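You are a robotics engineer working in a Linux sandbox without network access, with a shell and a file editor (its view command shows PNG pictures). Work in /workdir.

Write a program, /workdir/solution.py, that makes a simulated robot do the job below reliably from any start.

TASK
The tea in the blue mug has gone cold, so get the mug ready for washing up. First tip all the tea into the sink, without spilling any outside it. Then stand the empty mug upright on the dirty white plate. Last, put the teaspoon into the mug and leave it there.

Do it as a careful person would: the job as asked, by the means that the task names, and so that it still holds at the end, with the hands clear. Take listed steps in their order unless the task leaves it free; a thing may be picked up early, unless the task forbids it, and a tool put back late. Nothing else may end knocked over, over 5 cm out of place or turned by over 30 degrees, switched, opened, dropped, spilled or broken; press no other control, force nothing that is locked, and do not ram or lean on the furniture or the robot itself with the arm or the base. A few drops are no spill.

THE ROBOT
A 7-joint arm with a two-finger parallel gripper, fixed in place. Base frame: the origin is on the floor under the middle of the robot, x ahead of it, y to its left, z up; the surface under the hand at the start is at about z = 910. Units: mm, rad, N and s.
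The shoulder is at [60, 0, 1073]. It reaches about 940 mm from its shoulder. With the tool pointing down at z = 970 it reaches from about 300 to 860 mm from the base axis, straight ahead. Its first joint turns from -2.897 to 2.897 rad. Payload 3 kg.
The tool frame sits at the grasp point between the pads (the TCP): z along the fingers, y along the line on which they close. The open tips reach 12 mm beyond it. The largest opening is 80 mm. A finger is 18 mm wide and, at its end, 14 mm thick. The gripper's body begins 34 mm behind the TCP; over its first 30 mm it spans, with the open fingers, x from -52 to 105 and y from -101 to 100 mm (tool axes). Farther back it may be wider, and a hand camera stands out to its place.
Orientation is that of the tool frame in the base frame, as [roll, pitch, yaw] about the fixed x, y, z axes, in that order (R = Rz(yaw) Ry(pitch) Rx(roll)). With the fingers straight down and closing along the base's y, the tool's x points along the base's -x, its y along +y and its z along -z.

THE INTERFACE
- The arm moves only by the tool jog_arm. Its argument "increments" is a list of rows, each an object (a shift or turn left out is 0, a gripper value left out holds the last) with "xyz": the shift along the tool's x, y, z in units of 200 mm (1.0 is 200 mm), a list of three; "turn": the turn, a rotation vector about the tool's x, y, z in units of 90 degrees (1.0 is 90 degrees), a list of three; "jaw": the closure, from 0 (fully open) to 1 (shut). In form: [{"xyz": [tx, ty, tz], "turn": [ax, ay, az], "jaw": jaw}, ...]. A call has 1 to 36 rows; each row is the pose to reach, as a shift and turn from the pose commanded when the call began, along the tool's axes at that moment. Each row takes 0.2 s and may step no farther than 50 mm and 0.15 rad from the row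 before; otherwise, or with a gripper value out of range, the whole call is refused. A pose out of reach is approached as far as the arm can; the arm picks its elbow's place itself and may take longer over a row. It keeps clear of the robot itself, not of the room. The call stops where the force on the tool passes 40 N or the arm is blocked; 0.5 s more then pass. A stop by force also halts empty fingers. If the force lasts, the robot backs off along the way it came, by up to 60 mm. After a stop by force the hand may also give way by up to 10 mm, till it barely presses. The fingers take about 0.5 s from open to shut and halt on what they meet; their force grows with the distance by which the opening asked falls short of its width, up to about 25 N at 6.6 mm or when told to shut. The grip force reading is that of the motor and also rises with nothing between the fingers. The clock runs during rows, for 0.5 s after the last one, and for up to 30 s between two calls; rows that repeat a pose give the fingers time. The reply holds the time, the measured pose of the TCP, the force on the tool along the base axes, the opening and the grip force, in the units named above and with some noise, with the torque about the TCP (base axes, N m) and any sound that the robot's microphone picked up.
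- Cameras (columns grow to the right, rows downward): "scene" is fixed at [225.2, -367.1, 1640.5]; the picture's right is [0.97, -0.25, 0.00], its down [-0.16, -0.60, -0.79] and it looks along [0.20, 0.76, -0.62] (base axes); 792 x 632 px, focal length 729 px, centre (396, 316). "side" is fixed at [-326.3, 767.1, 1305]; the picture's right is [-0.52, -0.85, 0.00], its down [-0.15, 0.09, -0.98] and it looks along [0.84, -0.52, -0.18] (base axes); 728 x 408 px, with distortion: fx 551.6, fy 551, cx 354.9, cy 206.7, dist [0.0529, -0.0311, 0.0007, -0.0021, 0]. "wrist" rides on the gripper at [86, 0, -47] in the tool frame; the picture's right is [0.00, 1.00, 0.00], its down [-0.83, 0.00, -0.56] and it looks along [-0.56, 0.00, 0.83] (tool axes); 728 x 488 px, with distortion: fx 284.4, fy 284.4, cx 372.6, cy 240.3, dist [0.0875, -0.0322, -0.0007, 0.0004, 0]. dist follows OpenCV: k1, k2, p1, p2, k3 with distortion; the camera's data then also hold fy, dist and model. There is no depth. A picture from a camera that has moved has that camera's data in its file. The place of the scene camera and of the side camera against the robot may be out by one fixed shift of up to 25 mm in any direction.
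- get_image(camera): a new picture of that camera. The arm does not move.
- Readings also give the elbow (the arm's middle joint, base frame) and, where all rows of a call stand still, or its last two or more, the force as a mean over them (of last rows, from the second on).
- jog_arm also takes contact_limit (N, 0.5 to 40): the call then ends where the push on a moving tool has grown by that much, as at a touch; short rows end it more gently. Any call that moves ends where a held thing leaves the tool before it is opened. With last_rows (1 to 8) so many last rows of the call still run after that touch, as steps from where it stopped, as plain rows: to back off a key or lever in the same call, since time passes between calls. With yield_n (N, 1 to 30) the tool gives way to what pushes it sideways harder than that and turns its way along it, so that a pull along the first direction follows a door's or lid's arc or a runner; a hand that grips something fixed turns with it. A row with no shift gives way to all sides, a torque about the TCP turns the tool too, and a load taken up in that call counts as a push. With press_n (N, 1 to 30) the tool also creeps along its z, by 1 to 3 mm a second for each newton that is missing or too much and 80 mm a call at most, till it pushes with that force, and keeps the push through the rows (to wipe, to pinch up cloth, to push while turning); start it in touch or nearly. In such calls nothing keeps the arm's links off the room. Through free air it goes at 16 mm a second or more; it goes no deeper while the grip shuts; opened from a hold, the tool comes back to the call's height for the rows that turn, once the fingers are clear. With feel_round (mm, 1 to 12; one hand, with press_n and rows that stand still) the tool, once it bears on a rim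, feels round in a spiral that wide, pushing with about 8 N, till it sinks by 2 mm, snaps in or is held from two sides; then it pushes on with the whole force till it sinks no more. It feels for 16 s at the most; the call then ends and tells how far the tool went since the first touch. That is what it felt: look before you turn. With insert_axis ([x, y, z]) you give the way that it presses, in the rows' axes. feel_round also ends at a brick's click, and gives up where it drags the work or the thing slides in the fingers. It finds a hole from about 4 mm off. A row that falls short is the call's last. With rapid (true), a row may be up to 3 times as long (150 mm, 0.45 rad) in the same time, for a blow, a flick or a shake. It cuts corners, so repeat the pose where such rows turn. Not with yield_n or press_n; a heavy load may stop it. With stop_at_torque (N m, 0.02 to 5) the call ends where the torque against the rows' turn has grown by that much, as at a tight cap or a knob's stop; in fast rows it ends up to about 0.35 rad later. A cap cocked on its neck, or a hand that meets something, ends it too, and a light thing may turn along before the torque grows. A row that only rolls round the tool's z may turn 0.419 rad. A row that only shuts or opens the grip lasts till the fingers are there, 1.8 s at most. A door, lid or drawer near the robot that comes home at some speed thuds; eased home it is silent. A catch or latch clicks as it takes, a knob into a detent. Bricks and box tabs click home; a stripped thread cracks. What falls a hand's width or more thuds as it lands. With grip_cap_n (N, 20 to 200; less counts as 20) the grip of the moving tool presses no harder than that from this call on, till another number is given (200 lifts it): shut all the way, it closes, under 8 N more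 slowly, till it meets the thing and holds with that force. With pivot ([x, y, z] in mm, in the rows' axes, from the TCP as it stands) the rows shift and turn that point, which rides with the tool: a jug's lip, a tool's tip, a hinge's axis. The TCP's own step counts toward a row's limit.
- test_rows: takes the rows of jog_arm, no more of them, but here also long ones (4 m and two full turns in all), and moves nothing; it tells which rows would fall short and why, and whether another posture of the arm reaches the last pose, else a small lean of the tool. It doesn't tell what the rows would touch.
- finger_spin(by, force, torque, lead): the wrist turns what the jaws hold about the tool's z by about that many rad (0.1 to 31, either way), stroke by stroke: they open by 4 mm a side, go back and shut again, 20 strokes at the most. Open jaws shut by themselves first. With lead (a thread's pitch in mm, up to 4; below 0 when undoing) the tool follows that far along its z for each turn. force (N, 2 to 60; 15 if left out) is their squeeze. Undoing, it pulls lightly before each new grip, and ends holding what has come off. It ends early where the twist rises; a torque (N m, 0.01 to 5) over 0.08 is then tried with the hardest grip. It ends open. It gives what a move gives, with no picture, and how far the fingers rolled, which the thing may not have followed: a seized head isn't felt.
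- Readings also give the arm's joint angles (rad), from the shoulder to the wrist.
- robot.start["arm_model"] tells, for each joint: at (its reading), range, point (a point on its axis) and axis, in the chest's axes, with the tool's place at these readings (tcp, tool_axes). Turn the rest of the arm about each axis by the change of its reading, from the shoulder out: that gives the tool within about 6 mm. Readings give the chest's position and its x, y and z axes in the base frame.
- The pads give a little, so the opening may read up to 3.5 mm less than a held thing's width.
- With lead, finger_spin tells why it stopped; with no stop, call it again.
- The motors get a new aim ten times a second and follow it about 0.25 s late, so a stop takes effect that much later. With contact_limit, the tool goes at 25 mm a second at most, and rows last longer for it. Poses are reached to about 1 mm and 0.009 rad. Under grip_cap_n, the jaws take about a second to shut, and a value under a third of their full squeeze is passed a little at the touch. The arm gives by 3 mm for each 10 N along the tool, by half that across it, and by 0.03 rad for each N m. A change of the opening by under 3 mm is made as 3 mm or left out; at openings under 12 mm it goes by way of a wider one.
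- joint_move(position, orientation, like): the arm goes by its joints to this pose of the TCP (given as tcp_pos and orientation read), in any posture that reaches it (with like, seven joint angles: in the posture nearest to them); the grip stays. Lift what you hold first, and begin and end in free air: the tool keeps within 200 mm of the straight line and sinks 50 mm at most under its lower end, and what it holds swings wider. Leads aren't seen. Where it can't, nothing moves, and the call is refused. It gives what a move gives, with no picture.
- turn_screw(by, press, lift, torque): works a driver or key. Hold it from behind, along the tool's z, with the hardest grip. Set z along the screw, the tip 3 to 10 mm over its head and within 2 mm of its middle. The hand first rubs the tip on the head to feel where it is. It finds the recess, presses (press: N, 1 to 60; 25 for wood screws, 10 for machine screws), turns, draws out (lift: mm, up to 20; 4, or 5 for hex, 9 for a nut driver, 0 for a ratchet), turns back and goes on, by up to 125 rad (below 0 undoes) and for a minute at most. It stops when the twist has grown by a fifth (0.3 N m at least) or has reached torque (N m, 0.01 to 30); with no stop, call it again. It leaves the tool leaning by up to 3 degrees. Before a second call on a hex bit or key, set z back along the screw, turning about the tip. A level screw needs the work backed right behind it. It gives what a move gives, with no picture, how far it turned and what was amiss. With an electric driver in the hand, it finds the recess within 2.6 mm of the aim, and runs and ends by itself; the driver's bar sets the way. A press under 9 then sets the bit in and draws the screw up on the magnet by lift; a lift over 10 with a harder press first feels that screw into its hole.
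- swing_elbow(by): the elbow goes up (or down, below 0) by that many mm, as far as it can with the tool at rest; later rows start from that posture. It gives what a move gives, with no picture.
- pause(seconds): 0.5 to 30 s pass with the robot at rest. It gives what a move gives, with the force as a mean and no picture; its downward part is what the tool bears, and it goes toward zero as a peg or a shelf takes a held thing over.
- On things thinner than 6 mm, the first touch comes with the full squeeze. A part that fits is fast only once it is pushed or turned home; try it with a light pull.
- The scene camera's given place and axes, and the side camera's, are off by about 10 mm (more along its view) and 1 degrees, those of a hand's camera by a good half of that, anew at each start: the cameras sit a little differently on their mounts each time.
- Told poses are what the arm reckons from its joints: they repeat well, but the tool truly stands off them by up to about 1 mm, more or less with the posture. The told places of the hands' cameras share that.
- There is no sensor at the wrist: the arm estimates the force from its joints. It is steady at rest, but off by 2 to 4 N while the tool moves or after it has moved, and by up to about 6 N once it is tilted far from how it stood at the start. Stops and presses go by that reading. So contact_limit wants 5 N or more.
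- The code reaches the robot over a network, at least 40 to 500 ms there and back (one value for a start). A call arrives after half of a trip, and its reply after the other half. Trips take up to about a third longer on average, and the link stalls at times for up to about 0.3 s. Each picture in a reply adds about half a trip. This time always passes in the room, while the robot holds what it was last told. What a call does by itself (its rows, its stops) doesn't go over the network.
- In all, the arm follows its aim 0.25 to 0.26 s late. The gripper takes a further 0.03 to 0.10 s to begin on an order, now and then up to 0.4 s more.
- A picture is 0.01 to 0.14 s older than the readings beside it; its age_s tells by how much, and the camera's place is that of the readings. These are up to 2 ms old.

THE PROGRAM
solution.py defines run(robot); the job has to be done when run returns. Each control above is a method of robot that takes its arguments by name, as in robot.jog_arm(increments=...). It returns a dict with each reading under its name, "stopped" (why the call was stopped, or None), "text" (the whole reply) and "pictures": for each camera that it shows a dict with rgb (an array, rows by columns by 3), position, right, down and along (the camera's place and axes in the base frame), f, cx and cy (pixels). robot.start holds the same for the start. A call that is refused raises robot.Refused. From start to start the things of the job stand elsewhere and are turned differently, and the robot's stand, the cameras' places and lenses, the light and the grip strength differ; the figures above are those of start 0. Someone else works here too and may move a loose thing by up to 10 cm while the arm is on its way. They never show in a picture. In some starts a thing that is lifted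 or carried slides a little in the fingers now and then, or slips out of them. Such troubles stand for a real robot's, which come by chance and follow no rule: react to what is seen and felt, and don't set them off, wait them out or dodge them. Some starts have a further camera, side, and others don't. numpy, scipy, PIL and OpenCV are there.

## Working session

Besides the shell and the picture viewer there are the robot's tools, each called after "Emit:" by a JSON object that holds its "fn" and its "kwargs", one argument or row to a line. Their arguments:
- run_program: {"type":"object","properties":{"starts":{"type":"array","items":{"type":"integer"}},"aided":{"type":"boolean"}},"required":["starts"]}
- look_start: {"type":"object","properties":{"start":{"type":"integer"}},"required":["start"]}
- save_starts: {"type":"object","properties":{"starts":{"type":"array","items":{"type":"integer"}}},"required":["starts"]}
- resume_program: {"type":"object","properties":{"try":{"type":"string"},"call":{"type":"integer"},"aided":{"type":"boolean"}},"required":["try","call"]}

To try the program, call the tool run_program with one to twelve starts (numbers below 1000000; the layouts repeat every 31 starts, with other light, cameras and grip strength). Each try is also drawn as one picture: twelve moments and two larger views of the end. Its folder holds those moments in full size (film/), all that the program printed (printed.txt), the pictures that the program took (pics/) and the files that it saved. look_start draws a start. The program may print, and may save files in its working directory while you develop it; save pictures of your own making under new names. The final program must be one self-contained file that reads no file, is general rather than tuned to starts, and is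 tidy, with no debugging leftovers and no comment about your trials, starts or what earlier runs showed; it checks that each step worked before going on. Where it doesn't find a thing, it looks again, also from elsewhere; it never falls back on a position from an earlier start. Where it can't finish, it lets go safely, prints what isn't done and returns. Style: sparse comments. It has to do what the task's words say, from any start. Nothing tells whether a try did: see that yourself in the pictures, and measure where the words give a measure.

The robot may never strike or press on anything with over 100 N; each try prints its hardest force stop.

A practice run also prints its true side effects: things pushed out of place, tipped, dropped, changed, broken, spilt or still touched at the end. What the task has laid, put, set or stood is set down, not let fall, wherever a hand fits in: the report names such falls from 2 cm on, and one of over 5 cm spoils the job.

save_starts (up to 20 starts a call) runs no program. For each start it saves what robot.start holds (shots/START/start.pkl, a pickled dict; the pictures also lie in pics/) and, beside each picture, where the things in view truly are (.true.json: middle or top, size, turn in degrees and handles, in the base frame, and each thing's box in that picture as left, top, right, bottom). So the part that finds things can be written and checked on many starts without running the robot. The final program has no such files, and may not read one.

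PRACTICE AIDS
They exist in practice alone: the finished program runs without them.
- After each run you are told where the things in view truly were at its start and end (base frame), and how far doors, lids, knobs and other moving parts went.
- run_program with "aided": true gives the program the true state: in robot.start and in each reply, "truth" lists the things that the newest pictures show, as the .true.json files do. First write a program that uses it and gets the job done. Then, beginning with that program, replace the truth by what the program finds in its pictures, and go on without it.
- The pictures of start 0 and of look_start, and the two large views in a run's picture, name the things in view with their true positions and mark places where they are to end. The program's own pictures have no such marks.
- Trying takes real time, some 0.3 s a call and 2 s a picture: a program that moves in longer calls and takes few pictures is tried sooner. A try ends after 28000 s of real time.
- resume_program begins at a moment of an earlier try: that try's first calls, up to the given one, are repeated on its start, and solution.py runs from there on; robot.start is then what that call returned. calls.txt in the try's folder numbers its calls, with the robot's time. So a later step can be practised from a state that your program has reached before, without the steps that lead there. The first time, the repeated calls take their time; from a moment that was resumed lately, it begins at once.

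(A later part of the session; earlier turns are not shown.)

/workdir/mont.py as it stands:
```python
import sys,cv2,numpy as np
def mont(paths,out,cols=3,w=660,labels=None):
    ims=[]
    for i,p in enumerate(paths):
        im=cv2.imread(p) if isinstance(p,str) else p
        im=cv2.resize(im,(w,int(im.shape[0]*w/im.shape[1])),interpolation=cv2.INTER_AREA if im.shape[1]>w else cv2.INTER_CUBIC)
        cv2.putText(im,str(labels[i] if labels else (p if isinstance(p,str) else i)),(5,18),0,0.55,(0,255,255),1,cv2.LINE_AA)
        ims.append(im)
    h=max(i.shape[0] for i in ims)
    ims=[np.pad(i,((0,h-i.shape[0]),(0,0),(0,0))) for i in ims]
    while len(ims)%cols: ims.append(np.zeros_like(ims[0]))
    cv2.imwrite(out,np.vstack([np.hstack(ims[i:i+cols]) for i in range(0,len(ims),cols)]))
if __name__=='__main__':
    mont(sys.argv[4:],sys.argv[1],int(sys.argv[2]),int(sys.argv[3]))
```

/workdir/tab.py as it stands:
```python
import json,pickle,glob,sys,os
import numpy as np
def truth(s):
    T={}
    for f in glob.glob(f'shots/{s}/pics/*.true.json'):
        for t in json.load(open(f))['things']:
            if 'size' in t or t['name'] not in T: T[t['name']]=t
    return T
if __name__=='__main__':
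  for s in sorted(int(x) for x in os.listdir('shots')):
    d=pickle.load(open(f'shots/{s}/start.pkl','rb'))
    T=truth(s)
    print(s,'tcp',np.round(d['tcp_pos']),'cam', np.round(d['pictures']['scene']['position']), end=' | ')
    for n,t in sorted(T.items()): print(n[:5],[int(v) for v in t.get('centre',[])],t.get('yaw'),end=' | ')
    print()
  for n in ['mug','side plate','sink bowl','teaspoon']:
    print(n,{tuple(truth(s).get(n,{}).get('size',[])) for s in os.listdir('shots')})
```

```bash
cd /workdir && cat src/i_job.py
```

```text
# ---------------------------------------------------------------- the job

# Where the hand stops to look round: place in the kitchen, the way it looks and its pitch.
LOOKOUTS = [(170, -220, 300, 115, 0), (170, -90, 250, 20, 0), (380, -210, 290, 100, -5), (570, -240, 270, 65, -10)]
# Where the lip is kept over the basin, and the way that the tea runs.
POURS = [(100, -90, 205), (100, -110, 190), (70, -110, 190), (100, -70, 220), (90, -90, 175)]
CAMERA = np.array([86.0, 0.0, -47.0])
GRIP_DEPTH, MUG_OPENING, CARRY_HEIGHT, FULL_TILT, SPOON_LEAN = 29.0, 36.0, 25.0, 105 * DEG, 20 * DEG
TRIES = 16

# A pose to go to, poses to follow in straight lines from there, and what the caller wants to know of it.
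Option = namedtuple("Option", "cost poses detail", defaults=[None])
SpoonGrip = namedtuple("SpoonGrip", "along pitch skew opening")


def mug_hulls(mug):
    ring = np.array([mug.ear * math.cos(a) + np.cross(mug.axis, mug.ear) * math.sin(a) for a in np.arange(16) * math.pi / 8])
    body = np.vstack([mug.foot + (MUG_RADIUS + 2) * ring + level * mug.axis for level in np.linspace(0, MUG_HEIGHT, 5)])
    return [body, (ear_points(mug)[:, None] + 9 * ring).reshape(-1, 3)]


def spoon_point(spoon, along):
    return spoon.end + along * spoon.axis


def spoon_pose(spoon, grip):
    """The tool's pose for this grip on a lying spoon, with the fingertips on the counter."""
    pitch = grip.pitch * DEG
    return (at_height(spoon_point(spoon, grip.along), COUNTER + 12 * math.cos(pitch) + 9 * abs(math.sin(pitch))),
            pointing_down(bearing(spoon.axis) + grip.skew * DEG, pitch))


class Job:
    def __init__(self, robot):
        self.robot, self.arm = robot, Arm(robot)
        self.random = np.random.default_rng(0)
        self.mount = np.zeros(6)
        self.setbacks = 0
        self.mug_views, self.missed = [], []
        self.held = self.gripped = self.first_seen = self.along = None
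        self.surveyed = self.emptied = self.on_plate = self.spoon_in = False

    @property
    def room(self):
        return self.arm.room

    def work(self):
        if self.room is None:
            self.find_kitchen()
        if not self.surveyed:
            self.survey()
        if self.room.mug is None or self.room.plate is None:
            self.search()
        if not self.on_plate:
            self.take_mug()
            if not self.emptied:
                self.pour()
            self.stand_mug()
        self.inspect()
        if not self.spoon_in:
            self.take_spoon()
            self.put_in_spoon()
            self.inspect()
        if not self.spoon_in:
            raise Failure("the spoon doesn't show in the mug")

    def undone(self):
        steps = [(self.emptied, "the tea is not poured out"), (self.on_plate, "the mug is not on the plate"),
                 (self.spoon_in, "the spoon is not in the mug")]
        return [words for done, words in steps if not done]

    # ---- moving

    def drive(self, legs, **options):
        if not self.arm.move(legs, **options):
            raise Failure(self.arm.reply["stopped"] or "the arm fell short")

    def choose(self, options, what, **shape):
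        """The cheapest option that the arm can follow, and the way to it. Setbacks shuffle the order."""
        shuffle = 0.3 * min(self.setbacks, 6)
        for option in sorted(options, key=lambda option: option.cost + shuffle * self.random.random())[:14]:
            rest = plan = self.arm.route(option.poses[0])
            for pose in option.poses[1:]:
                rest = self.arm.direct(rest, pose, **shape)
            if rest and (rest is plan or rest.clearance > min(2, plan.clearance - 1)):
                return option, plan
        raise Failure(f"no clear way to {what}")

    def go(self, pose):
        self.drive(self.choose([Option(0, [pose])], "a lookout")[1].legs)

    def touch_down(self, depth):
        """Lower the hand till it meets something; how far it went, or None if it met nothing."""
        top = self.arm.tcp[2]
        self.arm.shift(-depth * UP, step=5, contact_limit=6)
        return top - self.arm.tcp[2] if self.arm.reply["stopped"] else None

    def withdraw(self, by):
        """Move straight away, as far as there is room."""
        arm, touch = self.arm, ("counter", "mug", "plate", "spoon")
        least = min(arm.clearance([arm.pose], touch) - 2, 4)
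        for share in (1, 0.7, 0.4, 0.2):
            plan = arm.direct(arm.here(), shifted(arm.pose, share * by), touch=touch)
            if plan and plan.clearance > least:
                return self.drive(plan.legs, step=18)

    def hold(self, thing):
        self.held = thing
        self.arm.load = np.empty((0, 4)) if thing is None else (mug_balls if isinstance(thing, Mug) else spoon_balls)(thing)

    def holding(self):
        return self.held is not None and self.arm.width > (2.5 if isinstance(self.held, Mug) else 0.6)

    # ---- looking

    def look(self):
        picture = self.robot.get_image(camera="wrist")["pictures"]["wrist"]
        return View(picture, self.arm.pose, self.arm.width).remount(self.mount)

    def lookout(self, x, y, z, look, pitch):
        return self.room.world([x, y, z]), pointing_down(self.room.yaw + (look + 180) * DEG, pitch * DEG)

    def look_down_on(self, target, heights):
        options = []
        for (k, height), pitch, yaw in itertools.product(enumerate(heights), (25, 5), np.arange(0, 360, 30) * DEG):
            axes = pointing_down(yaw, pitch * DEG)
            pose = target + UP * height + (45 - pitch) * heading(yaw) - axes @ CAMERA, axes
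            if self.arm.clearance([pose]) > 12:
                options.append(Option(self.arm.effort(pose) + 0.6 * k + 0.5 * (pitch < 25), [pose]))
        self.drive(self.choose(options, "a view from above")[1].legs)
        return self.look()

    def overview(self):
        """Fresh pictures of the counter, each time from somewhat other places."""
        views = []
        for lookout in LOOKOUTS[1:]:
            plan = self.arm.route(self.lookout(*(lookout + self.random.uniform(-1, 1, 5) * [60, 30, 20, 30, 5])))
            if plan:
                self.drive(plan.legs)
                views.append(self.look())
        if not views:
            raise Failure("no clear way to a lookout")
        return views

    def unblocked(self, views):
        """The views without the tall things that hide the counter."""
        things = [thing for thing in self.room.clutter if thing[:, 2].max() > COUNTER + 65]
        mug = in_room(self.held, self.arm.pose) if isinstance(self.held, Mug) else self.room.mug
        return [view.without(things + (mug_hulls(mug) if mug else [])) for view in views]

    def find_kitchen(self):
        arm, pictures = self.arm, self.robot.start["pictures"]
        views = [View(pictures["scene"]), View(pictures["wrist"], arm.pose, arm.width)]
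        arm.grip(0)
        for turns in ((0, 120, 240), (0,)):
            guess = guess_room(views)
            for turn in turns:
                arm.room = guess
                plan = arm.route((arm.tcp, pointing_down(bearing(arm.tcp - guess.origin) + turn * DEG)))
                arm.room = None
                if plan:
                    self.drive(plan.legs)
                views.append(self.look())
                room, support = fit_room(views[-1:], guess, 60)
                if support > 0.38:
                    arm.room = room
                    return
        raise Failure("the sink is not found")

    def survey(self):
        """Find the things and what else stands about; the mug also serves to true up the camera."""
        arm, views, triples = self.arm, [], []
        for k, lookout in enumerate(LOOKOUTS):
            self.go(self.lookout(*lookout))
            views.append(self.look())
            if k >= 2:
                middle = arm.pose
                for axis in views[-1].axes[:2]:
                    self.go(shifted(middle, 45 * axis))
                    views.append(self.look())
                triples.append(views[-3:])
        foot, score = search_mug(views, self.counter_places(8))
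        mounts = np.pad([[0, 0, 0], [6, 6, 6], [6, -6, -6], [-6, 6, -6], [-6, -6, 6]], ((0, 0), (0, 3)))
        foot, mount, support = fit_mount(views, foot, mounts)
        if score > 0.3 and support > 0.5:
            self.mount = mount
        for view in views:
            view.remount(self.mount)
        room, support = fit_room(views[:2], self.room, 30)
        if support < 0.35:
            arm.room = None
            raise Failure("the sink is not where it seemed to be")
        arm.room = room
        self.spot_mug(views)
        points = np.vstack([raised_points(view, others, room) for view, *others in triples])
        room.set_clutter(find_clutter(points[points[:, 2] > COUNTER + 45], room))
        self.spot_plate(views)
        if room.mug is None or room.plate is None:
            room.set_clutter([])
            raise Failure("mug or plate is not found")
        room.set_clutter(find_clutter(points, room))
        room.spoon = self.spoon_guesses(views[:3] + views[5:6], 0.3)[0]
        self.surveyed = True

    def search(self):
        views = self.overview()
        self.room.mug = self.room.plate = None
        self.spot_mug(views)
        self.spot_plate(views)
        if self.room.mug is None or self.room.plate is None:
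            raise Failure("no upright mug is found" if self.room.mug is None else "the plate is not found")

    def counter_places(self, spacing):
        places = self.room.world(grid(np.arange(BASIN[2], SIDE_WALL, spacing), np.arange(FRONT_EDGE, BACK_WALL, spacing), [0]))
        return places[self.room.on_counter(places, 10)]

    def spot_mug(self, views):
        """Note where the mug stands now; True if that is where it stood."""
        room, before, places = self.room, self.room.mug, self.counter_places(8)
        if before:
            places = places[np.linalg.norm(places - before.foot, axis=1) < 170]
        foot, score = search_mug(views, places)
        fits = []
        for guess in [foot] * int(score > 0.3) + ([before.foot] if before else []):
            raised = room.plate is not None and gap(guess, room.plate) < 65
            fits.append(standing_mug(views, at_height(guess, COUNTER + PLATE_FLOOR * raised)))
        foot, support = max(fits, key=lambda fit: fit[1], default=(None, 0))
        stayed = support > 0.45 and before is not None and gap(foot, before.foot) < 8
        self.mug_views = (self.mug_views if stayed else []) + views
        room.mug = Mug(foot, UP, find_ear(self.mug_views, foot)) if support > 0.45 else None
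        return stayed and angle_between(room.mug.ear, before.ear) < 20 * DEG

    def spot_plate(self, views):
        """Note where the plate lies now, if it shows; True if it does."""
        centre, support = find_plate(self.unblocked(views), self.room, self.room.plate)
        if support > 0.55:
            self.room.plate = centre
        return support > 0.55

    def spoon_guesses(self, views, least, near=None):
        """Where the spoon may lie, the likeliest first and None last. Where a grip found nothing counts less."""
        found = [(spoon, score - 0.12 * sum(gap(spoon.end, end) < 20 for end in self.missed))
                 for spoon, score in find_spoons(self.unblocked(views), self.room, near)]
        return [spoon for spoon, score in sorted(found, key=lambda pair: -pair[1]) if score > least] + [None]

    def inspect(self):
        """Look into the mug: it has to stand on the plate and be empty. Also notes whether the spoon is in it."""
        room = self.room
        view = self.look_down_on(room.mug.foot, (255, 230, 205))
        self.spot_mug([view])
        self.on_plate = False
        if room.mug is None:
            raise Failure("the mug is not where it was left")
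        if not self.spot_plate([view]):
            room.plate = None
            raise Failure("the plate doesn't show round the mug")
        if gap(room.mug.foot, room.plate) > 30:
            raise Failure("the mug stands off the middle of the plate")
        self.on_plate = True
        spoon, score = leaning_spoon(view, room.mug)
        self.spoon_in = score > 0.25
        if self.spoon_in:
            room.spoon = spoon
        elif shows_tea(view, room.mug) and self.setbacks < 3:
            self.emptied = self.on_plate = False
            raise Failure("there is still tea in the mug")

    # ---- the mug

    def mug_grips(self, mug):
        """Grips on the wall, from above, that keep the ear out of the way of fingers, camera and tea."""
        options = []
        for yaw in np.arange(0, 360, 10) * DEG:
            axes = pointing_down(yaw)
            ear = bearing(axes.T @ mug.ear) / DEG % 360
            pose = mug.foot + (MUG_RADIUS - MUG_WALL / 2) * axes[:, 1] + UP * (MUG_HEIGHT - GRIP_DEPTH), axes
            self.room.mug = None
            room_left = self.arm.clearance([pose, shifted(pose, 60 * UP)])
            self.room.mug = mug
            if room_left > 6 and not (40 < ear < 140 or 190 < ear < 285):
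                cost = self.arm.effort(pose) + 0.2 * abs(wrap(self.arm.wrist_roll(pose)) - 1.0) + max(16 - room_left, 0) / 5
                cost += 1.5 * (ear > 325 or ear < 40) + 0.4 * (ear > 190) + 0.3 * (ear < 150 or 180 < ear < 295)
                options.append(Option(cost, [shifted(pose, 62 * UP)], pose))
        return options

    def take_mug(self):
        arm, room = self.arm, self.room
        arm.grip(MUG_OPENING)
        for _ in range(5):
            option, _ = self.choose(self.mug_grips(room.mug), "the mug")
            planned = room.mug
            for rise in (119, 62):
                plan = arm.route(shifted(option.detail, UP * rise + room.mug.foot - planned.foot))
                if plan:
                    self.drive(plan.legs)
                stayed = self.spot_mug([self.look()]) and plan
                if room.mug is None:
                    raise Failure("the mug is not where it was")
                if plan and not stayed:
                    break
            if stayed:
                break
        else:
            raise Failure("the mug doesn't stay in one place")
        foot, mount, support = fit_mount(self.mug_views, room.mug.foot, [self.mount])
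        if support > 0.55:
            self.mount, room.mug = mount, room.mug._replace(foot=foot)
        grip = shifted(option.detail, room.mug.foot - planned.foot)
        self.drive([straight(arm.pose, grip)], step=8, contact_limit=8)
        self.gripped = in_tool(room.mug, arm.pose)
        seen, support = held_mug(self.look(), self.gripped)
        if support < 0.55 or np.linalg.norm(seen.foot - self.gripped.foot) > 16:
            raise Failure("the mug's wall is not between the fingers")
        arm.grip(0)
        if not 3.5 < arm.width < 8.5:
            raise Failure("the fingers didn't close on the mug's wall")
        self.gripped = self.gripped._replace(foot=self.gripped.foot * [1, 0, 1] - [0, MUG_RADIUS - MUG_WALL / 2, 0])
< truncated lines 320-370 >
...))
            whole = plan and arm.extend(plan._replace(clearance=math.inf), lambda u: pose(u * FULL_TILT))
            if whole and whole.clearance > 8:
                break
        else:
            raise Failure("no clear way to the sink")
        self.carry_mug(plan)
        try:
            self.drive([lambda u: pose(u * FULL_TILT)], step=20, turn=0.06)
            arm.wait(2)
            self.follow_mug()
            self.emptied = in_room(self.held, arm.pose).axis[2] < -0.1
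        finally:
            tilt = angle_between(arm.axes[:, 2], -UP)
            arm.move([lambda u: pose((1 - u) * tilt)])
        self.check_mug()
        if not self.emptied:
            raise Failure("the mug wasn't tipped far enough")

    def standing_pose(self, foot, yaw):
        """The tool's pose in which the held mug stands upright on this spot."""
        axes = pointing_down(yaw)
        axes = turned(swing(axes @ self.held.axis, UP)) @ axes
        return foot - axes @ self.held.foot, axes

    def plate_settings(self):
        room, options = self.room, []
        toward_spoon = unit(at_height(spoon_point(room.spoon, 40) - room.plate, 0)) if room.spoon else np.zeros(3)
        for yaw in np.arange(0, 360, 10) * DEG:
            pose = self.standing_pose(room.plate + UP * PLATE_FLOOR, yaw)
            ear = pose[1] @ self.held.ear
            room_left = self.arm.clearance([pose, shifted(pose, 40 * UP)], ("plate", "counter"), MUG_OPENING)
            if room_left > 5:
                cost = self.arm.effort(pose) + max(20 - room_left, 0) / 5
                cost += 1.5 * max(ear @ toward_spoon, 0) + 1.5 * max(-ear @ unit(at_height(room.plate, 0)), 0)
                options.append(Option(cost, [shifted(pose, 28 * UP)]))
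        return options

    def spot_plate_under_mug(self, view):
        """Look for the plate past the held mug, also from higher up and further aside."""
        arm, start, views = self.arm, self.arm.pose, self.unblocked([view])
        for x, y in ((50, -70), (-60, -70), (70, 20)):
            if self.spot_plate(views):
                return True
            aside = shifted(start, start[1] @ [x, y, -25])
            plan = self.room.on_counter(in_room(self.held, aside).foot, MUG_RADIUS) and arm.route(aside)
            if plan:
                views += self.unblocked([self.carry_mug(plan)])
        return self.spot_plate(views)

    def stand_mug(self):
        arm, room, doubted = self.arm, self.room, False
        for _ in range(5):
            plate = room.plate
            option, plan = self.choose(self.plate_settings(), "the plate")
            if not self.spot_plate_under_mug(self.carry_mug(plan)):
                spot = max(self.free_places(MUG_RADIUS + 10, plate)[:200], key=lambda place: gap(place, plate))
                self.rest_mug(spot)
                room.plate = None
                raise Failure("the plate is not where it was")
            if gap(room.plate, plate) > 8 or gap(arm.tcp, option.poses[0][0]) > 8:
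                continue
            self.drive([straight(arm.pose, shifted(option.poses[0], room.plate - plate - 10 * UP))], step=10)
            lowered = self.touch_down(28)
            if lowered and (abs(lowered - 18) < 5 or doubted):
                return self.release_mug()
            doubted = True
            self.drive([straight(arm.pose, option.poses[0])], step=10)
            self.check_mug()
        raise Failure("the mug doesn't come to stand on the plate")

    def release_mug(self):
        mug = in_room(self.held, self.arm.pose)
        self.room.mug = Mug(mug.foot, UP, unit(at_height(mug.ear, 0)))
        self.arm.grip(MUG_OPENING)
        self.hold(None)
        self.withdraw(62 * UP)
        self.spot_mug([self.look()])
        self.room.mug = self.room.mug or mug

    def free_places(self, radius, near):
        """Bare spots of the counter, the nearest first."""
        room, places = self.room, self.counter_places(20)
        free = room.on_counter(places, radius) & (room.local(places)[:, 0] > FLANGE[2] + radius)
        places = places[free & (room.distance(places + 8 * UP, ("counter",)) > radius + 8)]
        return places[np.argsort(np.linalg.norm(places - near, axis=1))]

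    def rest_mug(self, near):
        """Stand the held mug on a bare spot where it can be gripped anew."""
        arm, options = self.arm, []
        self.withdraw(UP * max(COUNTER + CARRY_HEIGHT - in_room(self.held, arm.pose).foot[2], 1))
        yaw = yaw_and_lean(arm.axes)[0]
        for place, turn in itertools.product(self.free_places(MUG_RADIUS + 6, near)[:60], (0, 0.6, -0.6)):
            pose = self.standing_pose(place, yaw + turn)
            if arm.clearance([pose, (at_height(pose[0], COUNTER + MUG_HEIGHT - GRIP_DEPTH), pose[1])], ("counter",)) > 12:
                options.append(Option(gap(place, near) / 50 + abs(turn), [shifted(pose, UP * CARRY_HEIGHT)]))
        self.drive(self.choose(options, "a bare spot")[1].legs, step=24, turn=0.1)
        if self.touch_down(CARRY_HEIGHT + 20) is None or not self.holding():
            raise Failure("the mug doesn't come to stand on the counter")
        self.release_mug()

    # ---- the spoon

    def find_spoon(self):
        """Look closely where the spoon was, then wherever an overview suggests."""
        room = self.room

        def guesses():
            yield room.spoon
            yield from self.spoon_guesses(self.overview(), 0.18)

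        for guess in filter(None, guesses()):
            middle = at_height(spoon_point(guess, 70), COUNTER)
            view = self.look_down_on(middle, (240, 205, 170))
            room.spoon = self.spoon_guesses([view], 0.35, middle)[0]
            if room.spoon:
                return
        raise Failure("the spoon is not found")

    def spoon_grips(self, spoon):
        """Best is the handle, with the hand leaning back and the bowl before the camera."""
        arm, options = self.arm, []
        for along, pitch, skew in itertools.product((42, 34, 52, 66, 80), (40, 50, 25, 10, -10, -35),
                                                    (0, 15, -15, 30, -30, 45, -45, 180, 160, 200, 140, 220)):
            askew = min(abs(skew), abs(skew - 180))
            for opening in (40, 32) if askew else (32, 20):
                grip = SpoonGrip(along, pitch, skew, opening)
                pose = spoon_pose(spoon, grip)
                room_left = arm.clearance([pose, shifted(pose, 32 * UP)], ("counter", "spoon"), opening)
                on_flange = self.room.local(pose[0])[0] - (opening / 2 + 14) * abs(pose[1][:, 1] @ self.room.axes[:, 0]) < FLANGE[2]
                if room_left > 3 and not (askew > 20 and along > 70):
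                    cost = abs(along - 42) / 16 + abs(pitch - 40) / 25 + (2 + askew / 15) * bool(askew) + 0.8 * (opening < 30)
                    cost += max(14 - room_left, 0) / 3 + 4 * (skew > 90 or pitch < 10 or along > 55) + 2 * (on_flange and along < 50)
                    options.append(Option(cost + arm.effort(pose), [shifted(pose, 32 * UP), pose], grip))
        return options

    def close_in_on_spoon(self):
        """Bring the open fingers over the spoon, looking on the way; the grip, or None if it has been moved."""
        arm, room, planned = self.arm, self.room, self.room.spoon
        arm.grip(20)
        grip = self.choose(self.spoon_grips(planned), "the spoon", touch=("counter", "spoon"))[0].detail
        arm.grip(grip.opening)
        for rise in (90, 32):
            plan = arm.route(shifted(spoon_pose(room.spoon, grip), rise * UP))
            if plan:
                self.drive(plan.legs)
                seen = self.spoon_guesses([self.look()], 0.3, spoon_point(planned, 70))[0]
                if seen is None:
                    return None
                room.spoon = seen
                if gap(seen.end, planned.end) > 14 or angle_between(seen.axis, planned.axis) > 8 * DEG:
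                    return None
        return plan and grip

    def take_spoon(self):
        arm, room = self.arm, self.room
        for _ in range(4):
            self.find_spoon()
            grip = self.close_in_on_spoon()
            if grip:
                break
            self.withdraw(60 * UP)
        else:
            raise Failure("the spoon doesn't stay in one place")
        self.drive([straight(arm.pose, shifted(spoon_pose(room.spoon, grip), 18 * UP))], step=10)
        lowered = self.touch_down(26)
        if lowered is None or lowered < 11:
            raise Failure("the fingers didn't reach the counter beside the spoon")
        arm.shift(UP)
        arm.grip(0)
        axis = unit(at_height(arm.axes[:, 0], 0)) * (1 if grip.skew < 90 else -1)
        level = COUNTER + np.interp(grip.along, SPOON_SHAPE[:, 0], SPOON_SHAPE[:, 2])
        self.gripped, self.along = in_tool(Spoon(at_height(arm.tcp - grip.along * axis, level), axis), arm.pose), grip.along
        if not 0.6 < arm.width < 10:
            self.missed.append(room.spoon.end)
            raise Failure("the fingers didn't close on the spoon's handle")
        self.hold(self.gripped)
        room.spoon = None
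        self.withdraw(40 * UP)
        if grip.skew > 90 or grip.pitch < 10 or grip.along > 55:
            raise Failure("the spoon has to be laid in the open first")
        self.follow_spoon(self.look())

    def follow_spoon(self, view):
        """Note how the spoon sits in the fingers now; True if its tip is about where it was."""
        if not self.holding():
            raise Failure("the spoon left the fingers")
        seen, score = held_spoon(view, self.gripped, self.along)
        if score < 0.2 or np.linalg.norm(spoon_point(seen, SPOON_LENGTH) - spoon_point(self.held, SPOON_LENGTH)) < 8:
            return True
        self.hold(seen)
        return False

    def insertions(self):
        """Poses with the spoon's tip beside the mug's opening, over it, and at its floor."""
        arm, mug, options = self.arm, self.room.mug, []
        tip = spoon_point(self.held, SPOON_LENGTH)
        pitch = math.atan2(self.held.axis[2], self.held.axis[0]) + SPOON_LEAN - math.pi / 2
        for yaw in np.arange(0, 360, 15) * DEG:
            axes, ahead = pointing_down(yaw, pitch), heading(yaw)
            top = mug.foot + UP * (MUG_HEIGHT + 18) - axes @ tip, axes
            low = mug.foot + 12 * ahead + UP * (MUG_FLOOR + 4) - axes @ tip, axes
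            room_left = arm.clearance([top, low], ("mug", "plate", "counter"))
            if room_left > 4:
                cost = abs(wrap(yaw - bearing(-mug.foot))) + max(12 - room_left, 0) / 5
                options.append(Option(cost, [shifted(top, 45 * ahead), top, low]))
        return options

    def put_in_spoon(self):
        arm, room = self.arm, self.room
        for _ in range(5):
            mug = room.mug
            option, plan = self.choose(self.insertions(), "the mug's opening", touch=("mug", "plate", "counter"))
            self.drive(plan.legs, step=32)
            view = self.look()
            steady = self.follow_spoon(view)
            self.spot_mug([view.without([spoon_balls(in_room(self.held, arm.pose))[:, :3]])])
            if room.mug is None or gap(room.mug.foot, mug.foot) > 15:
                room.mug = room.mug or mug
                raise Failure("the mug is not where it was left")
            room.mug = mug
            if steady:
                self.drive([straight(arm.pose, option.poses[1])], step=25)
                if self.follow_spoon(self.look()):
                    break
        else:
            raise Failure("the spoon doesn't keep still in the fingers")
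        arm.move([straight(arm.pose, option.poses[2])], step=8, contact_limit=7)
        if not self.holding() or arm.tcp[2] > option.poses[2][0][2] + 30:
            self.withdraw(option.poses[1][0] - arm.tcp)
            raise Failure("the spoon didn't go down into the mug")
        spoon = in_room(self.held, arm.pose)
        arm.grip(22)
        self.hold(None)
        self.withdraw(-60 * arm.axes[:, 2])
        room.spoon = Spoon(mug.foot + 55 * unit(at_height(-spoon.axis, 0)) + 135 * UP, spoon.axis)

    def lay_spoon(self):
        """Lay the held spoon on a bare spot where the best grip fits."""
        arm, room, options = self.arm, self.room, []
        pitch = np.clip(math.atan(self.held.axis[2] / self.held.axis[0]) / DEG, -35, 50)
        present = SpoonGrip(self.along, pitch, 0 if self.gripped.axis[0] > 0 else 180, 24)
        for place, yaw in itertools.product(self.free_places(30, arm.tcp)[::3], np.arange(0, 360, 30) * DEG):
            spoon = Spoon(place - 70 * heading(yaw), heading(yaw))
            line = spoon_point(spoon, np.linspace(0, SPOON_LENGTH, 8)[:, None]) + 8 * UP
            if len(options) > 40 or room.distance(line, ("counter",)).min() < 30 or not room.on_counter(line, 45).all():
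                continue
            pose, best = spoon_pose(spoon, present), spoon_pose(spoon, SpoonGrip(42, 40, 0, 32))
            if arm.clearance([pose, best, shifted(best, 90 * UP)], ("counter",), 32, np.empty((0, 4))) > 16:
                cost = gap(place, arm.tcp) / 80 + arm.effort(pose) + arm.effort(best)
                options.append(Option(cost, [shifted(pose, 45 * UP)], spoon))
        option, plan = self.choose(options, "a bare spot")
        self.drive(plan.legs, step=30)
        if self.touch_down(55) is None:
            raise Failure("the spoon doesn't come to lie on the counter")
        arm.shift(UP)
        arm.grip(24)
        self.hold(None)
        room.spoon = option.detail
        self.withdraw(60 * UP)

    # ---- after a setback

    def free_hand(self):
        """Set down what is held, or note where it fell, and lift the empty hand."""
        arm, room = self.arm, self.room
        if room is None:
            return
        if self.holding():
            return self.rest_mug(in_room(self.held, arm.pose).foot) if isinstance(self.held, Mug) else self.lay_spoon()
        lost = self.held and in_room(self.held, arm.pose)
        self.hold(None)
        if arm.width > 0.6 and arm.reply["gripper_force"] > 10:
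            arm.grip(min(arm.width + 28, 80))
        if arm.tcp[2] < COUNTER + 130:
            self.withdraw(UP * (COUNTER + 135 - arm.tcp[2]))
        if isinstance(lost, Mug) and room.on_counter(lost.foot):
            room.mug = Mug(at_height(lost.foot, COUNTER), UP, unit(at_height(lost.ear, 0)))
        if isinstance(lost, Spoon):
            room.spoon = Spoon(at_height(lost.end, COUNTER), unit(at_height(lost.axis, 0)))


def run(robot):
    job = Job(robot)
    for job.setbacks in range(TRIES):
        try:
            if job.setbacks:
                job.free_hand()
            job.work()
            return
        except (Failure, robot.Refused) as trouble:
            print(f"Setback: {trouble}")
    try:
        job.free_hand()
    except (Failure, robot.Refused) as trouble:
        print(f"The hand could not be freed: {trouble}")
    print("Not done: " + "; ".join(job.undone()))
```

```bash
cd /workdir && sed -n 312,375p src/i_job.py; cat debug.py dev.py
```

```text
        self.gripped = in_tool(room.mug, arm.pose)
        seen, support = held_mug(self.look(), self.gripped)
        if support < 0.55 or np.linalg.norm(seen.foot - self.gripped.foot) > 16:
            raise Failure("the mug's wall is not between the fingers")
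        arm.grip(0)
        if not 3.5 < arm.width < 8.5:
            raise Failure("the fingers didn't close on the mug's wall")
        self.gripped = self.gripped._replace(foot=self.gripped.foot * [1, 0, 1] - [0, MUG_RADIUS - MUG_WALL / 2, 0])
        self.first_seen = held_mug(self.look(), self.gripped)[0]
        self.hold(self.gripped)
        room.mug, self.mug_views = None, []
        self.drive([straight(arm.pose, shifted(arm.pose, UP * CARRY_HEIGHT))], step=10)
        self.check_mug()

    def follow_mug(self):
        """Note how the mug sits in the fingers now: the picture, and whether it has slid."""
        if not self.holding():
            raise Failure("the mug left the fingers")
        view = self.look()
        seen, support = held_mug(view, self.gripped)
        slid = support > 0.5 and (seen.foot[2] - self.first_seen.foot[2] > 8 or angle_between(seen.axis, self.first_seen.axis) > 8 * DEG)
        if slid:
            self.hold(seen)
        return view, slid

    def check_mug(self):
        view, slid = self.follow_mug()
        if slid:
            raise Failure("the mug slid in the fingers")
        return view

    def carry_mug(self, plan):
        """Go in short stretches and look at the mug after each; gives the last picture."""
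        for leg in plan.legs:
            parts = 1 + int(steps_needed(leg, 120, 1.0))
            for k in range(parts):
                self.drive([lambda u: leg((k + u) / parts)], step=32 if self.emptied else 24, turn=0.1)
                view = self.check_mug()
        return view

    def tilting(self, x, y, way):
        """The tool's pose for each tilt, such that the lip stays low over one spot of the basin."""
        toward, mug = heading(self.room.yaw + way * DEG), self.held
        side = heading(235 * DEG)
        lip = mug.foot + MUG_HEIGHT * mug.axis + MUG_RADIUS * side
        upright = pointing_down(bearing(toward) + bearing(side))

        def pose(tilt):
            axes = turned(np.cross(UP, toward) * tilt) @ upright
            height = np.interp(tilt / DEG, [0, 30, 60, 80, 105], [MUG_HEIGHT + CARRY_HEIGHT, 85, 50, 55, 95])
            return self.room.world([x, y, height]) - axes @ lip, axes

        return pose

    def pour(self):
        arm = self.arm
        for spot in POURS:
            pose = self.tilting(*spot)
            plan = arm.route(pose(0))
            whole = plan and arm.extend(plan._replace(clearance=math.inf), lambda u: pose(u * FULL_TILT))
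            if whole and whole.clearance > 8:
                break
        else:
            raise Failure("no clear way to the sink")


import pickle, time, sys
np.set_printoptions(precision=1, suppress=True)
LOG = []
_look = Job.look
def look(self):
    r = self.robot.get_image(camera="wrist")
    f = sys._getframe(1); tag = f.f_code.co_name + '<' + f.f_back.f_code.co_name
    LOG.append(dict(tag=tag, cam='wrist', tool=self.arm.pose, width=self.arm.width, truth=r.get('truth'), clock=self.arm.reply['clock'],
                    mount=self.mount, held=self.held, gripped=self.gripped, along=self.along, joints=self.arm.joints,
                    room=self.room and (self.room.origin, self.room.yaw, self.room.mug and tuple(self.room.mug), self.room.plate, self.room.spoon and tuple(self.room.spoon))))
    for k in ('held', 'gripped'):
        LOG[-1][k] = LOG[-1][k] and tuple(LOG[-1][k])
    pickle.dump(LOG, open('log.pkl', 'wb'))
    if self.surveyed and not hasattr(self, 'saved'):
        self.saved = pickle.dump(self.room.clutter, open('clutter.pkl', 'wb'))
    return View(r["pictures"]["wrist"], self.arm.pose, self.arm.width).remount(self.mount)
Job.look = look
TRACE = open('trace.txt', 'w')
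def say(*a): print(len(LOG), *a, file=TRACE, flush=True)
def trace(name, fmt):
    f = globals()[name]
    def g(*a, **k):
        r = f(*a, **k); say('   ', name, fmt(r, a)); return r
    globals()[name] = g
trace('fit_room', lambda r, a: f'{r[0].origin} {r[1]:.2f}')
trace('fit_mount', lambda r, a: f'{r[0]} {r[1]} {r[2]:.2f}')
trace('standing_mug', lambda r, a: f'{r[0]} {r[1]:.2f}')
trace('find_plate', lambda r, a: f'{r[0]} {r[1]:.2f}')
trace('find_spoons', lambda r, a: ' '.join(f'{s.end + 70 * s.axis} {bearing(s.axis) / DEG:.0f} {c:.2f};' for s, c in r[:2]))
trace('held_mug', lambda r, a: f'{r[0].foot - a[1].foot} {r[0].axis[:2] / DEG} {r[1]:.2f} w{a[0].opening}')
trace('held_spoon', lambda r, a: f'{spoon_point(r[0], 140) - spoon_point(a[1], 140)} {r[1]:.2f} w{a[0].opening}')
trace('leaning_spoon', lambda r, a: f'{r[1]:.2f}')
def method(name, fmt=None):
    f = getattr(Job, name)
    def g(self, *a, **k):
        t = time.time()
        if not fmt: say(name, 't', self.arm.reply['clock'])
        try:
            r = f(self, *a, **k)
        except Failure as e:
            say(' FAIL in', name, e, 'tcp', self.room and self.room.local(self.arm.tcp), 'w', self.arm.width); raise
        if fmt: say('  ', name, fmt(self, r, a), '%.0fs' % (time.time() - t))
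        return r
    setattr(Job, name, g)
for n in 'survey search take_mug pour stand_mug inspect take_spoon find_spoon put_in_spoon lay_spoon rest_mug free_hand overview'.split(): method(n)
method('choose', lambda s, r, a: f'{a[1]} n={len(a[0])} cost {r[0].cost:.1f} legs {len(r[1].legs)} clear {r[1].clearance:.0f} ' + (str(r[0].detail) if isinstance(r[0].detail, SpoonGrip) else ''))
method('touch_down', lambda s, r, a: f'{r} z {s.arm.tcp[2]}')
import glob,pickle,json,os,time,sys
exec(''.join(open(f).read() for f in sorted(glob.glob('/workdir/src/[a-h]_*.py'))))
from tab import truth
from mont import mont
np.set_printoptions(precision=1,suppress=True,linewidth=170)
def start_views(s):
    d=pickle.load(open(f'/workdir/shots/{s}/start.pkl','rb'))
    tool=(np.array(d['tcp_pos']),Rotation.from_euler('xyz',d['orientation']).as_matrix())
    return {k:View(p,tool if k=='wrist' else None,d['width']) for k,p in d['pictures'].items()}
def true_room(s):
    t=truth(s)['sink bowl']; return Room(t['centre'][0],t['centre'][1],t['yaw']*DEG)
def load_run(run):
    """list of dict(tag,view,truth,...)"""
    log=pickle.load(open(f'/workdir/runs/{run}/log.pkl','rb'))
    files=sorted(f for f in glob.glob(f'/workdir/runs/{run}/pics/*.png') if not os.path.basename(f).startswith('000'))
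    assert len(files)==len(log),(run,len(files),len(log))
    for e,f in zip(log,files):
        e['file']=f; e['run']=run
    return log
def view_of(e):
    p=json.load(open(e['file'][:-4]+'.json')); p['rgb']=cv2.imread(e['file'])[:,:,::-1]
    return View(p,e['tool'] if e['cam']=='wrist' else None,e['width'])
def room_of(run): return true_room(int(run.split('start')[1])%31)
def thing(e,name):
    room=room_of(e['run'])
    for t in e['truth'] or []:
        if t['name']==name and (name!='mug' or room.local(t['centre'])[0]>-260): return t
def runs(*prefixes): return [os.path.basename(r) for p in prefixes for r in sorted(glob.glob(f'/workdir/runs/{p}_start*')) if os.path.exists(r+'/log.pkl')]
def true_mug(e):
    m=thing(e,'mug')
    if not m: return None
    u=heading(m['yaw']*DEG); return Mug(np.array(m['centre'])-19*u-UP*47.4,UP,u)
```

```bash
cd /workdir && cat src/d_view.py src/e_sink.py src/f_mug.py
```

```text
# ---------------------------------------------------------------- pictures

class View:
    """A picture with its camera. A wrist picture also knows the tool's pose and hides the fingers."""

    def __init__(self, picture, tool=None, opening=0.0):
        self.rgb = np.asarray(picture["rgb"], np.float32)
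        self.told = np.array(picture["position"], float), np.array([picture[k] for k in ("right", "down", "along")], float)
        self.origin, self.axes = self.told
        self.focal = np.array([picture["f"], picture.get("fy", picture["f"])], float)
        self.centre = np.array([picture["cx"], picture["cy"]], float)
        self.lens = np.array(picture.get("dist", np.zeros(5)), float)
        self.tool, self.opening = tool, opening
        self.open = np.ones(self.rgb.shape[:2], np.float32)
        if tool is not None:
            self.hide_fingers()
        self.make_maps()

    def remount(self, mount):
        """Apply a correction of the camera's mounting: a shift in mm and a turn in degrees, in its own axes."""
        self.origin = self.told[0] + mount[:3] @ self.told[1]
        self.axes = turned(mount[3:] * DEG) @ self.told[1]
        return self

    def make_maps(self):
        smooth = cv2.GaussianBlur(self.rgb, (0, 0), 0.8)
        level = smooth.mean(2)
        plain = (np.ptp(smooth, axis=2) < 0.4 * level) & (level > np.median(level)) & (level < 240)
        cast = np.median(smooth[plain] / level[plain][:, None], axis=0) if plain.sum() > 500 else np.ones(3)
        red, green, blue = np.moveaxis(smooth / cast, 2, 0).astype(np.float32)
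        self.light = np.log(level + 8)
        self.blue = (blue - red) / (blue + red + 10)
        self.red = (red - green) / (red + green + 16)

    def hide(self, points, margin):
        pixels = self.project(points).reshape(-1, 2)
        pixels = pixels[pixels[:, 0] > -1e3]
        if len(pixels) > 2:
            outline = cv2.convexHull(np.round(pixels).astype(np.int32))
            cv2.fillConvexPoly(self.open, outline, 0)
            cv2.polylines(self.open, [outline], True, 0, 2 * margin)

    def without(self, things):
        """A copy in which these things, each given by its points, are hidden too."""
        view = copy.copy(self)
        view.open = self.open.copy()
        for points in things:
            view.hide(points, 4)
        return view

    def hide_fingers(self):
        tcp, axes = self.tool
        half = self.opening / 2
        for sign in (-1, 1):
            tip = grid([-9, 9], sign * (half + np.array([0, 13])), [-8, 12])
            root = grid([-11, 11], sign * (half + np.array([8, 27])), [-38])
            self.hide(tcp + tip @ axes.T, 9)
            self.hide(tcp + np.vstack([tip[:, :, 0].reshape(-1, 3), root.reshape(-1, 3)]) @ axes.T, 9)

    def project(self, points):
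        seen = (np.asarray(points, float) - self.origin) @ self.axes.T
        depth = np.maximum(seen[..., 2], 1e-3)
        x, y = np.clip(seen[..., 0] / depth, -9, 9), np.clip(seen[..., 1] / depth, -9, 9)
        k1, k2, p1, p2, k3 = self.lens
        square = x * x + y * y
        r2 = np.minimum(square, 2.4)
        scale = 1 + r2 * (k1 + r2 * (k2 + r2 * k3))
        bent = np.stack([x * scale + 2 * p1 * x * y + p2 * (r2 + 2 * x * x),
                         y * scale + 2 * p2 * x * y + p1 * (r2 + 2 * y * y)], -1)
        return np.where(((seen[..., 2] > 1) & (square < 9))[..., None], self.centre + self.focal * bent, -1e4)

    def pick(self, image, pixels):
        flat = pixels.reshape(-1, 2).astype(np.float32)
        padded = np.pad(flat, ((0, -len(flat) % 1024), (0, 0))).reshape(-1, 1024, 2)
        values = cv2.remap(image, padded[..., 0], padded[..., 1], cv2.INTER_LINEAR, borderMode=cv2.BORDER_REPLICATE)
        return values.reshape(-1)[:len(flat)].reshape(pixels.shape[:-1])

    def visible(self, pixels):
        inside = ((pixels > 1) & (pixels < np.array(self.open.shape[::-1]) - 2)).all(-1)
        return inside & (self.pick(self.open, pixels) > 0.99)

    def sample(self, image, points):
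        """The image's values at these points of the room, and whether each is in sight."""
        pixels = self.project(points)
        return self.pick(image, pixels), self.visible(pixels)


def slope(image, sigma):
    """Gradient per cell, as the last axis."""
    return np.stack([ndimage.gaussian_filter(image, sigma, order=order) for order in ((1, 0), (0, 1))], -1)


# ---------------------------------------------------------------- finding the sink

def kitchen_lines(spacing):
    """Points on the edges of sink and counter: x, y, the axis across the edge and a weight."""
    lines = [(-500, SIDE_WALL, FRONT_EDGE, 1, 1.0), (FLANGE[2], SIDE_WALL, BACK_WALL, 1, 0.4),
             (FRONT_EDGE, BACK_WALL, SIDE_WALL, 0, 0.4)]
    for (x0, y0, x1, y1), corner in ((FLANGE, 20), (BASIN, 45)):
        lines += [(x0 + corner, x1 - corner, y, 1, 1.0) for y in (y0, y1)]
        lines += [(y0 + corner, y1 - corner, x, 0, 1.0) for x in (x0, x1)]
    return np.array([(t, at, axis, weight) if axis else (at, t, axis, weight)
                     for start, end, at, axis, weight in lines for t in np.arange(start, end, spacing)])


def counter_edges(view, points, cell):
    """Edge strength (0 to 1) and direction of a picture laid onto the counter."""
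    light, seen = view.sample(view.light, points)
    seen = ndimage.binary_erosion(seen & (np.linalg.norm(points - view.origin, axis=-1) < 1700), iterations=3)
    gradient = slope(light, 1.0) / cell
    size = np.linalg.norm(gradient, axis=-1)
    return np.minimum(size / 0.012, 1) * seen, np.arctan2(gradient[..., 1], gradient[..., 0])


def guess_room(views):
    """Search all places and turns of the kitchen; each view may be off by a few cells."""
    cell, reach = 8.0, 1400
    ticks = np.arange(-reach, reach, cell / 2)
    edges = [counter_edges(view, grid(ticks, ticks, [COUNTER + 2])[:, :, 0], cell / 2) for view in views]
    size = len(ticks) // 2
    shrink = lambda image: cv2.resize(image.astype(np.float32), (size, size), interpolation=cv2.INTER_AREA)
    bins = np.arange(0, 180, 3) * DEG
    spectra = []
    for strength, direction in edges:
        maps = np.array([shrink(strength * np.exp(12 * (np.cos(2 * (direction - b)) - 1))) for b in bins])
        maps -= 1.5 * maps.mean(0)
        spectra.append(np.fft.rfft2(ndimage.gaussian_filter(maps, (0, 0.8, 0.8)), s=(512, 512)).astype(np.complex64))
    lines, best = kitchen_lines(cell), (-math.inf, None)
    near = np.linalg.norm(grid(ticks[::2], ticks[::2]), axis=-1) < 1000
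    for k in range(2 * len(bins)):
        yaw = k * 3 * DEG
        cells = np.round(lines[:, :2] @ turned([0, 0, yaw])[:2, :2].T / cell).astype(int) % 512
        stencils = np.zeros((2, 512, 512), np.float32)
        np.add.at(stencils, (lines[:, 2].astype(int), *cells.T), lines[:, 3])
        stencils = np.fft.rfft2(stencils).conj()
        total = 0
        for view, spectrum in zip(views, spectra):
            match = np.fft.irfft2(spectrum[k % 60] * stencils[0] + spectrum[(k + 30) % 60] * stencils[1])[:size, :size]
            total = total + 0.2 * match + cv2.dilate(match, np.ones((7, 7) if view.tool is None else (2, 2)))
        total = np.where(near, total, -math.inf)
        i, j = np.unravel_index(total.argmax(), total.shape)
        if total[i, j] > best[0]:
            best = total[i, j], Room(ticks[2 * i] + cell / 4, ticks[2 * j] + cell / 4, yaw)
    return best[1]


def fit_room(views, room, reach=40):
    """Refine the kitchen's place; also gives the share of the sink's outline that shows as an edge."""
    cell, corner = 2.0, np.array([-600, -420])
    points = room.world(grid(np.arange(-600, 1000, cell), np.arange(-420, 400, cell), [2])[:, :, 0])
    maps = np.zeros((2,) + points.shape[:2], np.float32)
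    for view in views:
        strength, direction = counter_edges(view, points, cell)
        maps += [strength * np.cos(direction) ** 8, strength * np.sin(direction) ** 8]
    maps = ndimage.gaussian_filter(maps / len(views), (0, 1.5, 1.5))
    lines = kitchen_lines(10)

    def found(x, y, yaw):
        cells = (lines[:, :2] @ turned([0, 0, yaw])[:2, :2].T + np.stack([x, y], -1)[..., None, :] - corner) / cell
        i, j = np.moveaxis(np.clip(np.round(cells).astype(int), 0, np.array(maps.shape[1:]) - 1), -1, 0)
        return maps[lines[:, 2].astype(int), i, j]

    x, y = np.moveaxis(grid(*[np.arange(-reach, reach + 1, cell)] * 2), -1, 0)
    yaws = np.arange(-1, 1.01, 0.08) * reach * 0.1 * DEG
    scores = np.array([found(x, y, yaw) @ lines[:, 3] for yaw in yaws])
    k, i, j = np.unravel_index(scores.argmax(), scores.shape)
    sink = (np.abs(lines[:, 0]) <= FLANGE[2]) & (lines[:, 1] > FRONT_EDGE) & (lines[:, 1] < BACK_WALL)
    support = np.mean(found(x[i, j], y[i, j], yaws[k])[sink] > 0.2 / len(views))
    return Room(*room.world([x[i, j], y[i, j], 0])[:2], room.yaw + yaws[k]), support


# ---------------------------------------------------------------- fitting outlines

def edge_steps(view, points, tangents, reach, blue):
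    """Search across each edge of an outline: blue must end toward its right, any other contrast may go either way."""
    pixels = view.project(points)
    along = view.project(points + tangents) - pixels
    normals = along[:, ::-1] * [-1, 1] / (np.linalg.norm(along, axis=1, keepdims=True) + 1e-9)
    lines = pixels[:, None] + np.arange(-reach - 1, reach + 1.1, 0.5)[:, None] * normals[:, None]
    values = view.pick(view.blue if blue else view.light, lines)
    steps = values[:, :-4] - values[:, 4:]
    return lines[:, 2:-2], normals, steps / 0.05 if blue else np.abs(steps) / 0.08, view.visible(lines[:, [0, -1]]).all(1)


def edge_support(views, outline, params, blue, reach=2, least=20):
    """Share of the outline in sight that shows as an edge."""
    found = []
    for view in views:
        _, _, steps, seen = edge_steps(view, *outline(params, view)[:2], reach, blue)
        found.append(np.clip(steps.max(1), 0, 1)[seen & outline(params, view)[2]])
    found = np.concatenate(found)
    return found.sum() / max(len(found), least)


def fit_outline(views, outline, start, spread, reaches, blue):
    """outline(params, view) gives edge points, their tangents and which of them face the camera."""
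    params = start = np.array(start, float)
    for reach in reaches:
        targets = []
        for view in views:
            points, tangents, facing = outline(params, view)
            lines, normals, steps, seen = edge_steps(view, points, tangents, reach, blue)
            rows = np.arange(len(steps))
            best = (steps * (1 - 0.5 * np.linspace(-1, 1, steps.shape[1]) ** 2)).argmax(1)
            targets.append((lines[rows, best], normals, np.clip(steps[rows, best] - 0.2, 0, 1) * (seen & facing)))

        def misfit(p):
            parts = [(p - start) / spread]
            for view, (pixels, normals, weights) in zip(views, targets):
                points = outline(p, view)[0]
                off = ((view.project(points) - pixels) * normals).sum(1)
                parts.append(0.5 * weights * off / (1 + (off / (0.4 * reach)) ** 2) ** 0.4)
            return np.concatenate(parts)

        params = least_squares(misfit, params, x_scale=spread, max_nfev=6, diff_step=None).x
    return params


# ---------------------------------------------------------------- finding the mug

def mug_outline(mug, eye):
    sight = eye - mug.foot
    height = sight @ mug.axis
    near = unit(sight - height * mug.axis)
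    side = np.cross(mug.axis, near)
    distance = max(sight @ near, 1.0)
    limit = math.acos(min(MUG_RADIUS / distance, 1))

    def ring(angles, radius, level, sign):
        out = np.outer(np.cos(angles), near) + np.outer(np.sin(angles), side)
        return mug.foot + radius * out + np.outer(level * np.ones(len(angles)), mug.axis), sign * np.cross(mug.axis, out)

    round_, levels = np.arange(-175, 180, 10) * DEG, np.linspace(12, 88, 12)
    from_above = height - MUG_HEIGHT > 0.4 * distance
    parts = [(*ring(round_, MUG_RADIUS - 0.9, MUG_HEIGHT - 0.5, -1), from_above | (np.abs(round_) < limit)),
             (*ring(round_, MUG_RADIUS + 0.8, MUG_HEIGHT - 1, 1), from_above & (np.abs(round_) > limit + 0.2)),
             (*ring(np.linspace(-0.85, 0.85, 16) * limit, MUG_RADIUS - 1.5, 3, 1), np.full(16, limit > 0.5))]
    for sign in (-1, 1):
        points = ring(np.full(12, sign * limit), MUG_RADIUS - 0.4, levels, 1)[0]
        parts.append((points, np.tile(sign * mug.axis, (12, 1)), np.full(12, limit > 0.5)))
    return [np.concatenate(part) for part in zip(*parts)]


def search_mug(views, places):
    """The place where an upright blue wall shows best, with no blue round it or in its opening."""
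    wall = grid(np.linspace(-55, 55, 5) * DEG, [MUG_RADIUS], [15, 40, 65, 85]).reshape(-1, 3)
    other = np.vstack([grid([-85 * DEG, 85 * DEG], [52], [20, 50, 80]).reshape(-1, 3),
                       grid([-0.6, 0, 0.6], [56], [0]).reshape(-1, 3), grid([0, 2, 4], [15], [MUG_HEIGHT]).reshape(-1, 3)])
    total, weight = np.zeros(len(places)), np.zeros(len(places))
    for view in views:
        sight = view.origin - places
        toward = np.arctan2(sight[:, 1], sight[:, 0])[:, None]
        means = []
        for angle, radius, level in (wall.T, other.T):
            offsets = np.stack([radius * np.cos(toward + angle), radius * np.sin(toward + angle), level + 0 * toward], -1)
            blue, seen = view.sample(view.blue, places[:, None] + offsets)
            means += [(np.clip(blue / 0.2, 0, 1) * seen).sum(1) / np.maximum(seen.sum(1), 1), seen.mean(1)]
        share = means[1] * np.clip(np.hypot(*sight[:, :2].T) / 40 - 1, 0, 1)
        total, weight = total + share * (means[0] - means[2]), weight + share
    scores = total / (weight + 0.25)
    return places[scores.argmax()], scores.max()


def standing_mug(views, foot):
    """Fit an upright mug at the level of foot: its foot and its support."""
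    outline = lambda params, view: mug_outline(Mug(at_height(params, foot[2]), UP, None), view.origin)
    params = fit_outline(views, outline, foot[:2], [30, 30], (14, 9, 5, 3, 3), True)
    return at_height(params, foot[2]), edge_support(views, outline, params, True)


def fit_mount(views, foot, mounts):
    """Fit the mug together with the wrist camera's mounting, from these first guesses: foot, mount and support."""
    def outline(params, view):
        return mug_outline(Mug(at_height(params, foot[2]), UP, None), view.remount(params[2:]).origin)

    fits = [fit_outline(views, outline, [*foot[:2], *mount], [30, 30, 6, 6, 7, 0.6, 0.6, 0.6], (14, 9, 5, 3, 3), True)
            for mount in mounts]
    supports = [edge_support(views, outline, params, True) for params in fits]
    best = fits[np.argmax(supports)]
    return at_height(best, foot[2]), best[2:], max(supports)


def find_ear(views, foot):
    """The side of the mug where blue shows beyond its body, or failing that, the side that no view shows."""
    angles = np.arange(0, 360, 4) * DEG
    points = np.array([ear_points(Mug(foot, UP, heading(a))) for a in angles])
    total = np.zeros(len(angles))
    for view in views:
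        blue, seen = view.sample(view.blue, points)
        sight = points - view.origin
        beyond = view.origin + sight[:, :, None] * np.linspace(0.4, 2.0, 60)[:, None]
        body = cylinder_distance(beyond.reshape(-1, 3), foot, UP, MUG_RADIUS, MUG_HEIGHT).reshape(beyond.shape[:3]).min(2) < 3
        total += ((np.clip(blue / 0.2, 0, 1) - 0.35) * (seen & ~body)).sum(1)
    return heading(angles[ndimage.gaussian_filter1d(total, 1.5, mode="wrap").argmax()])
```

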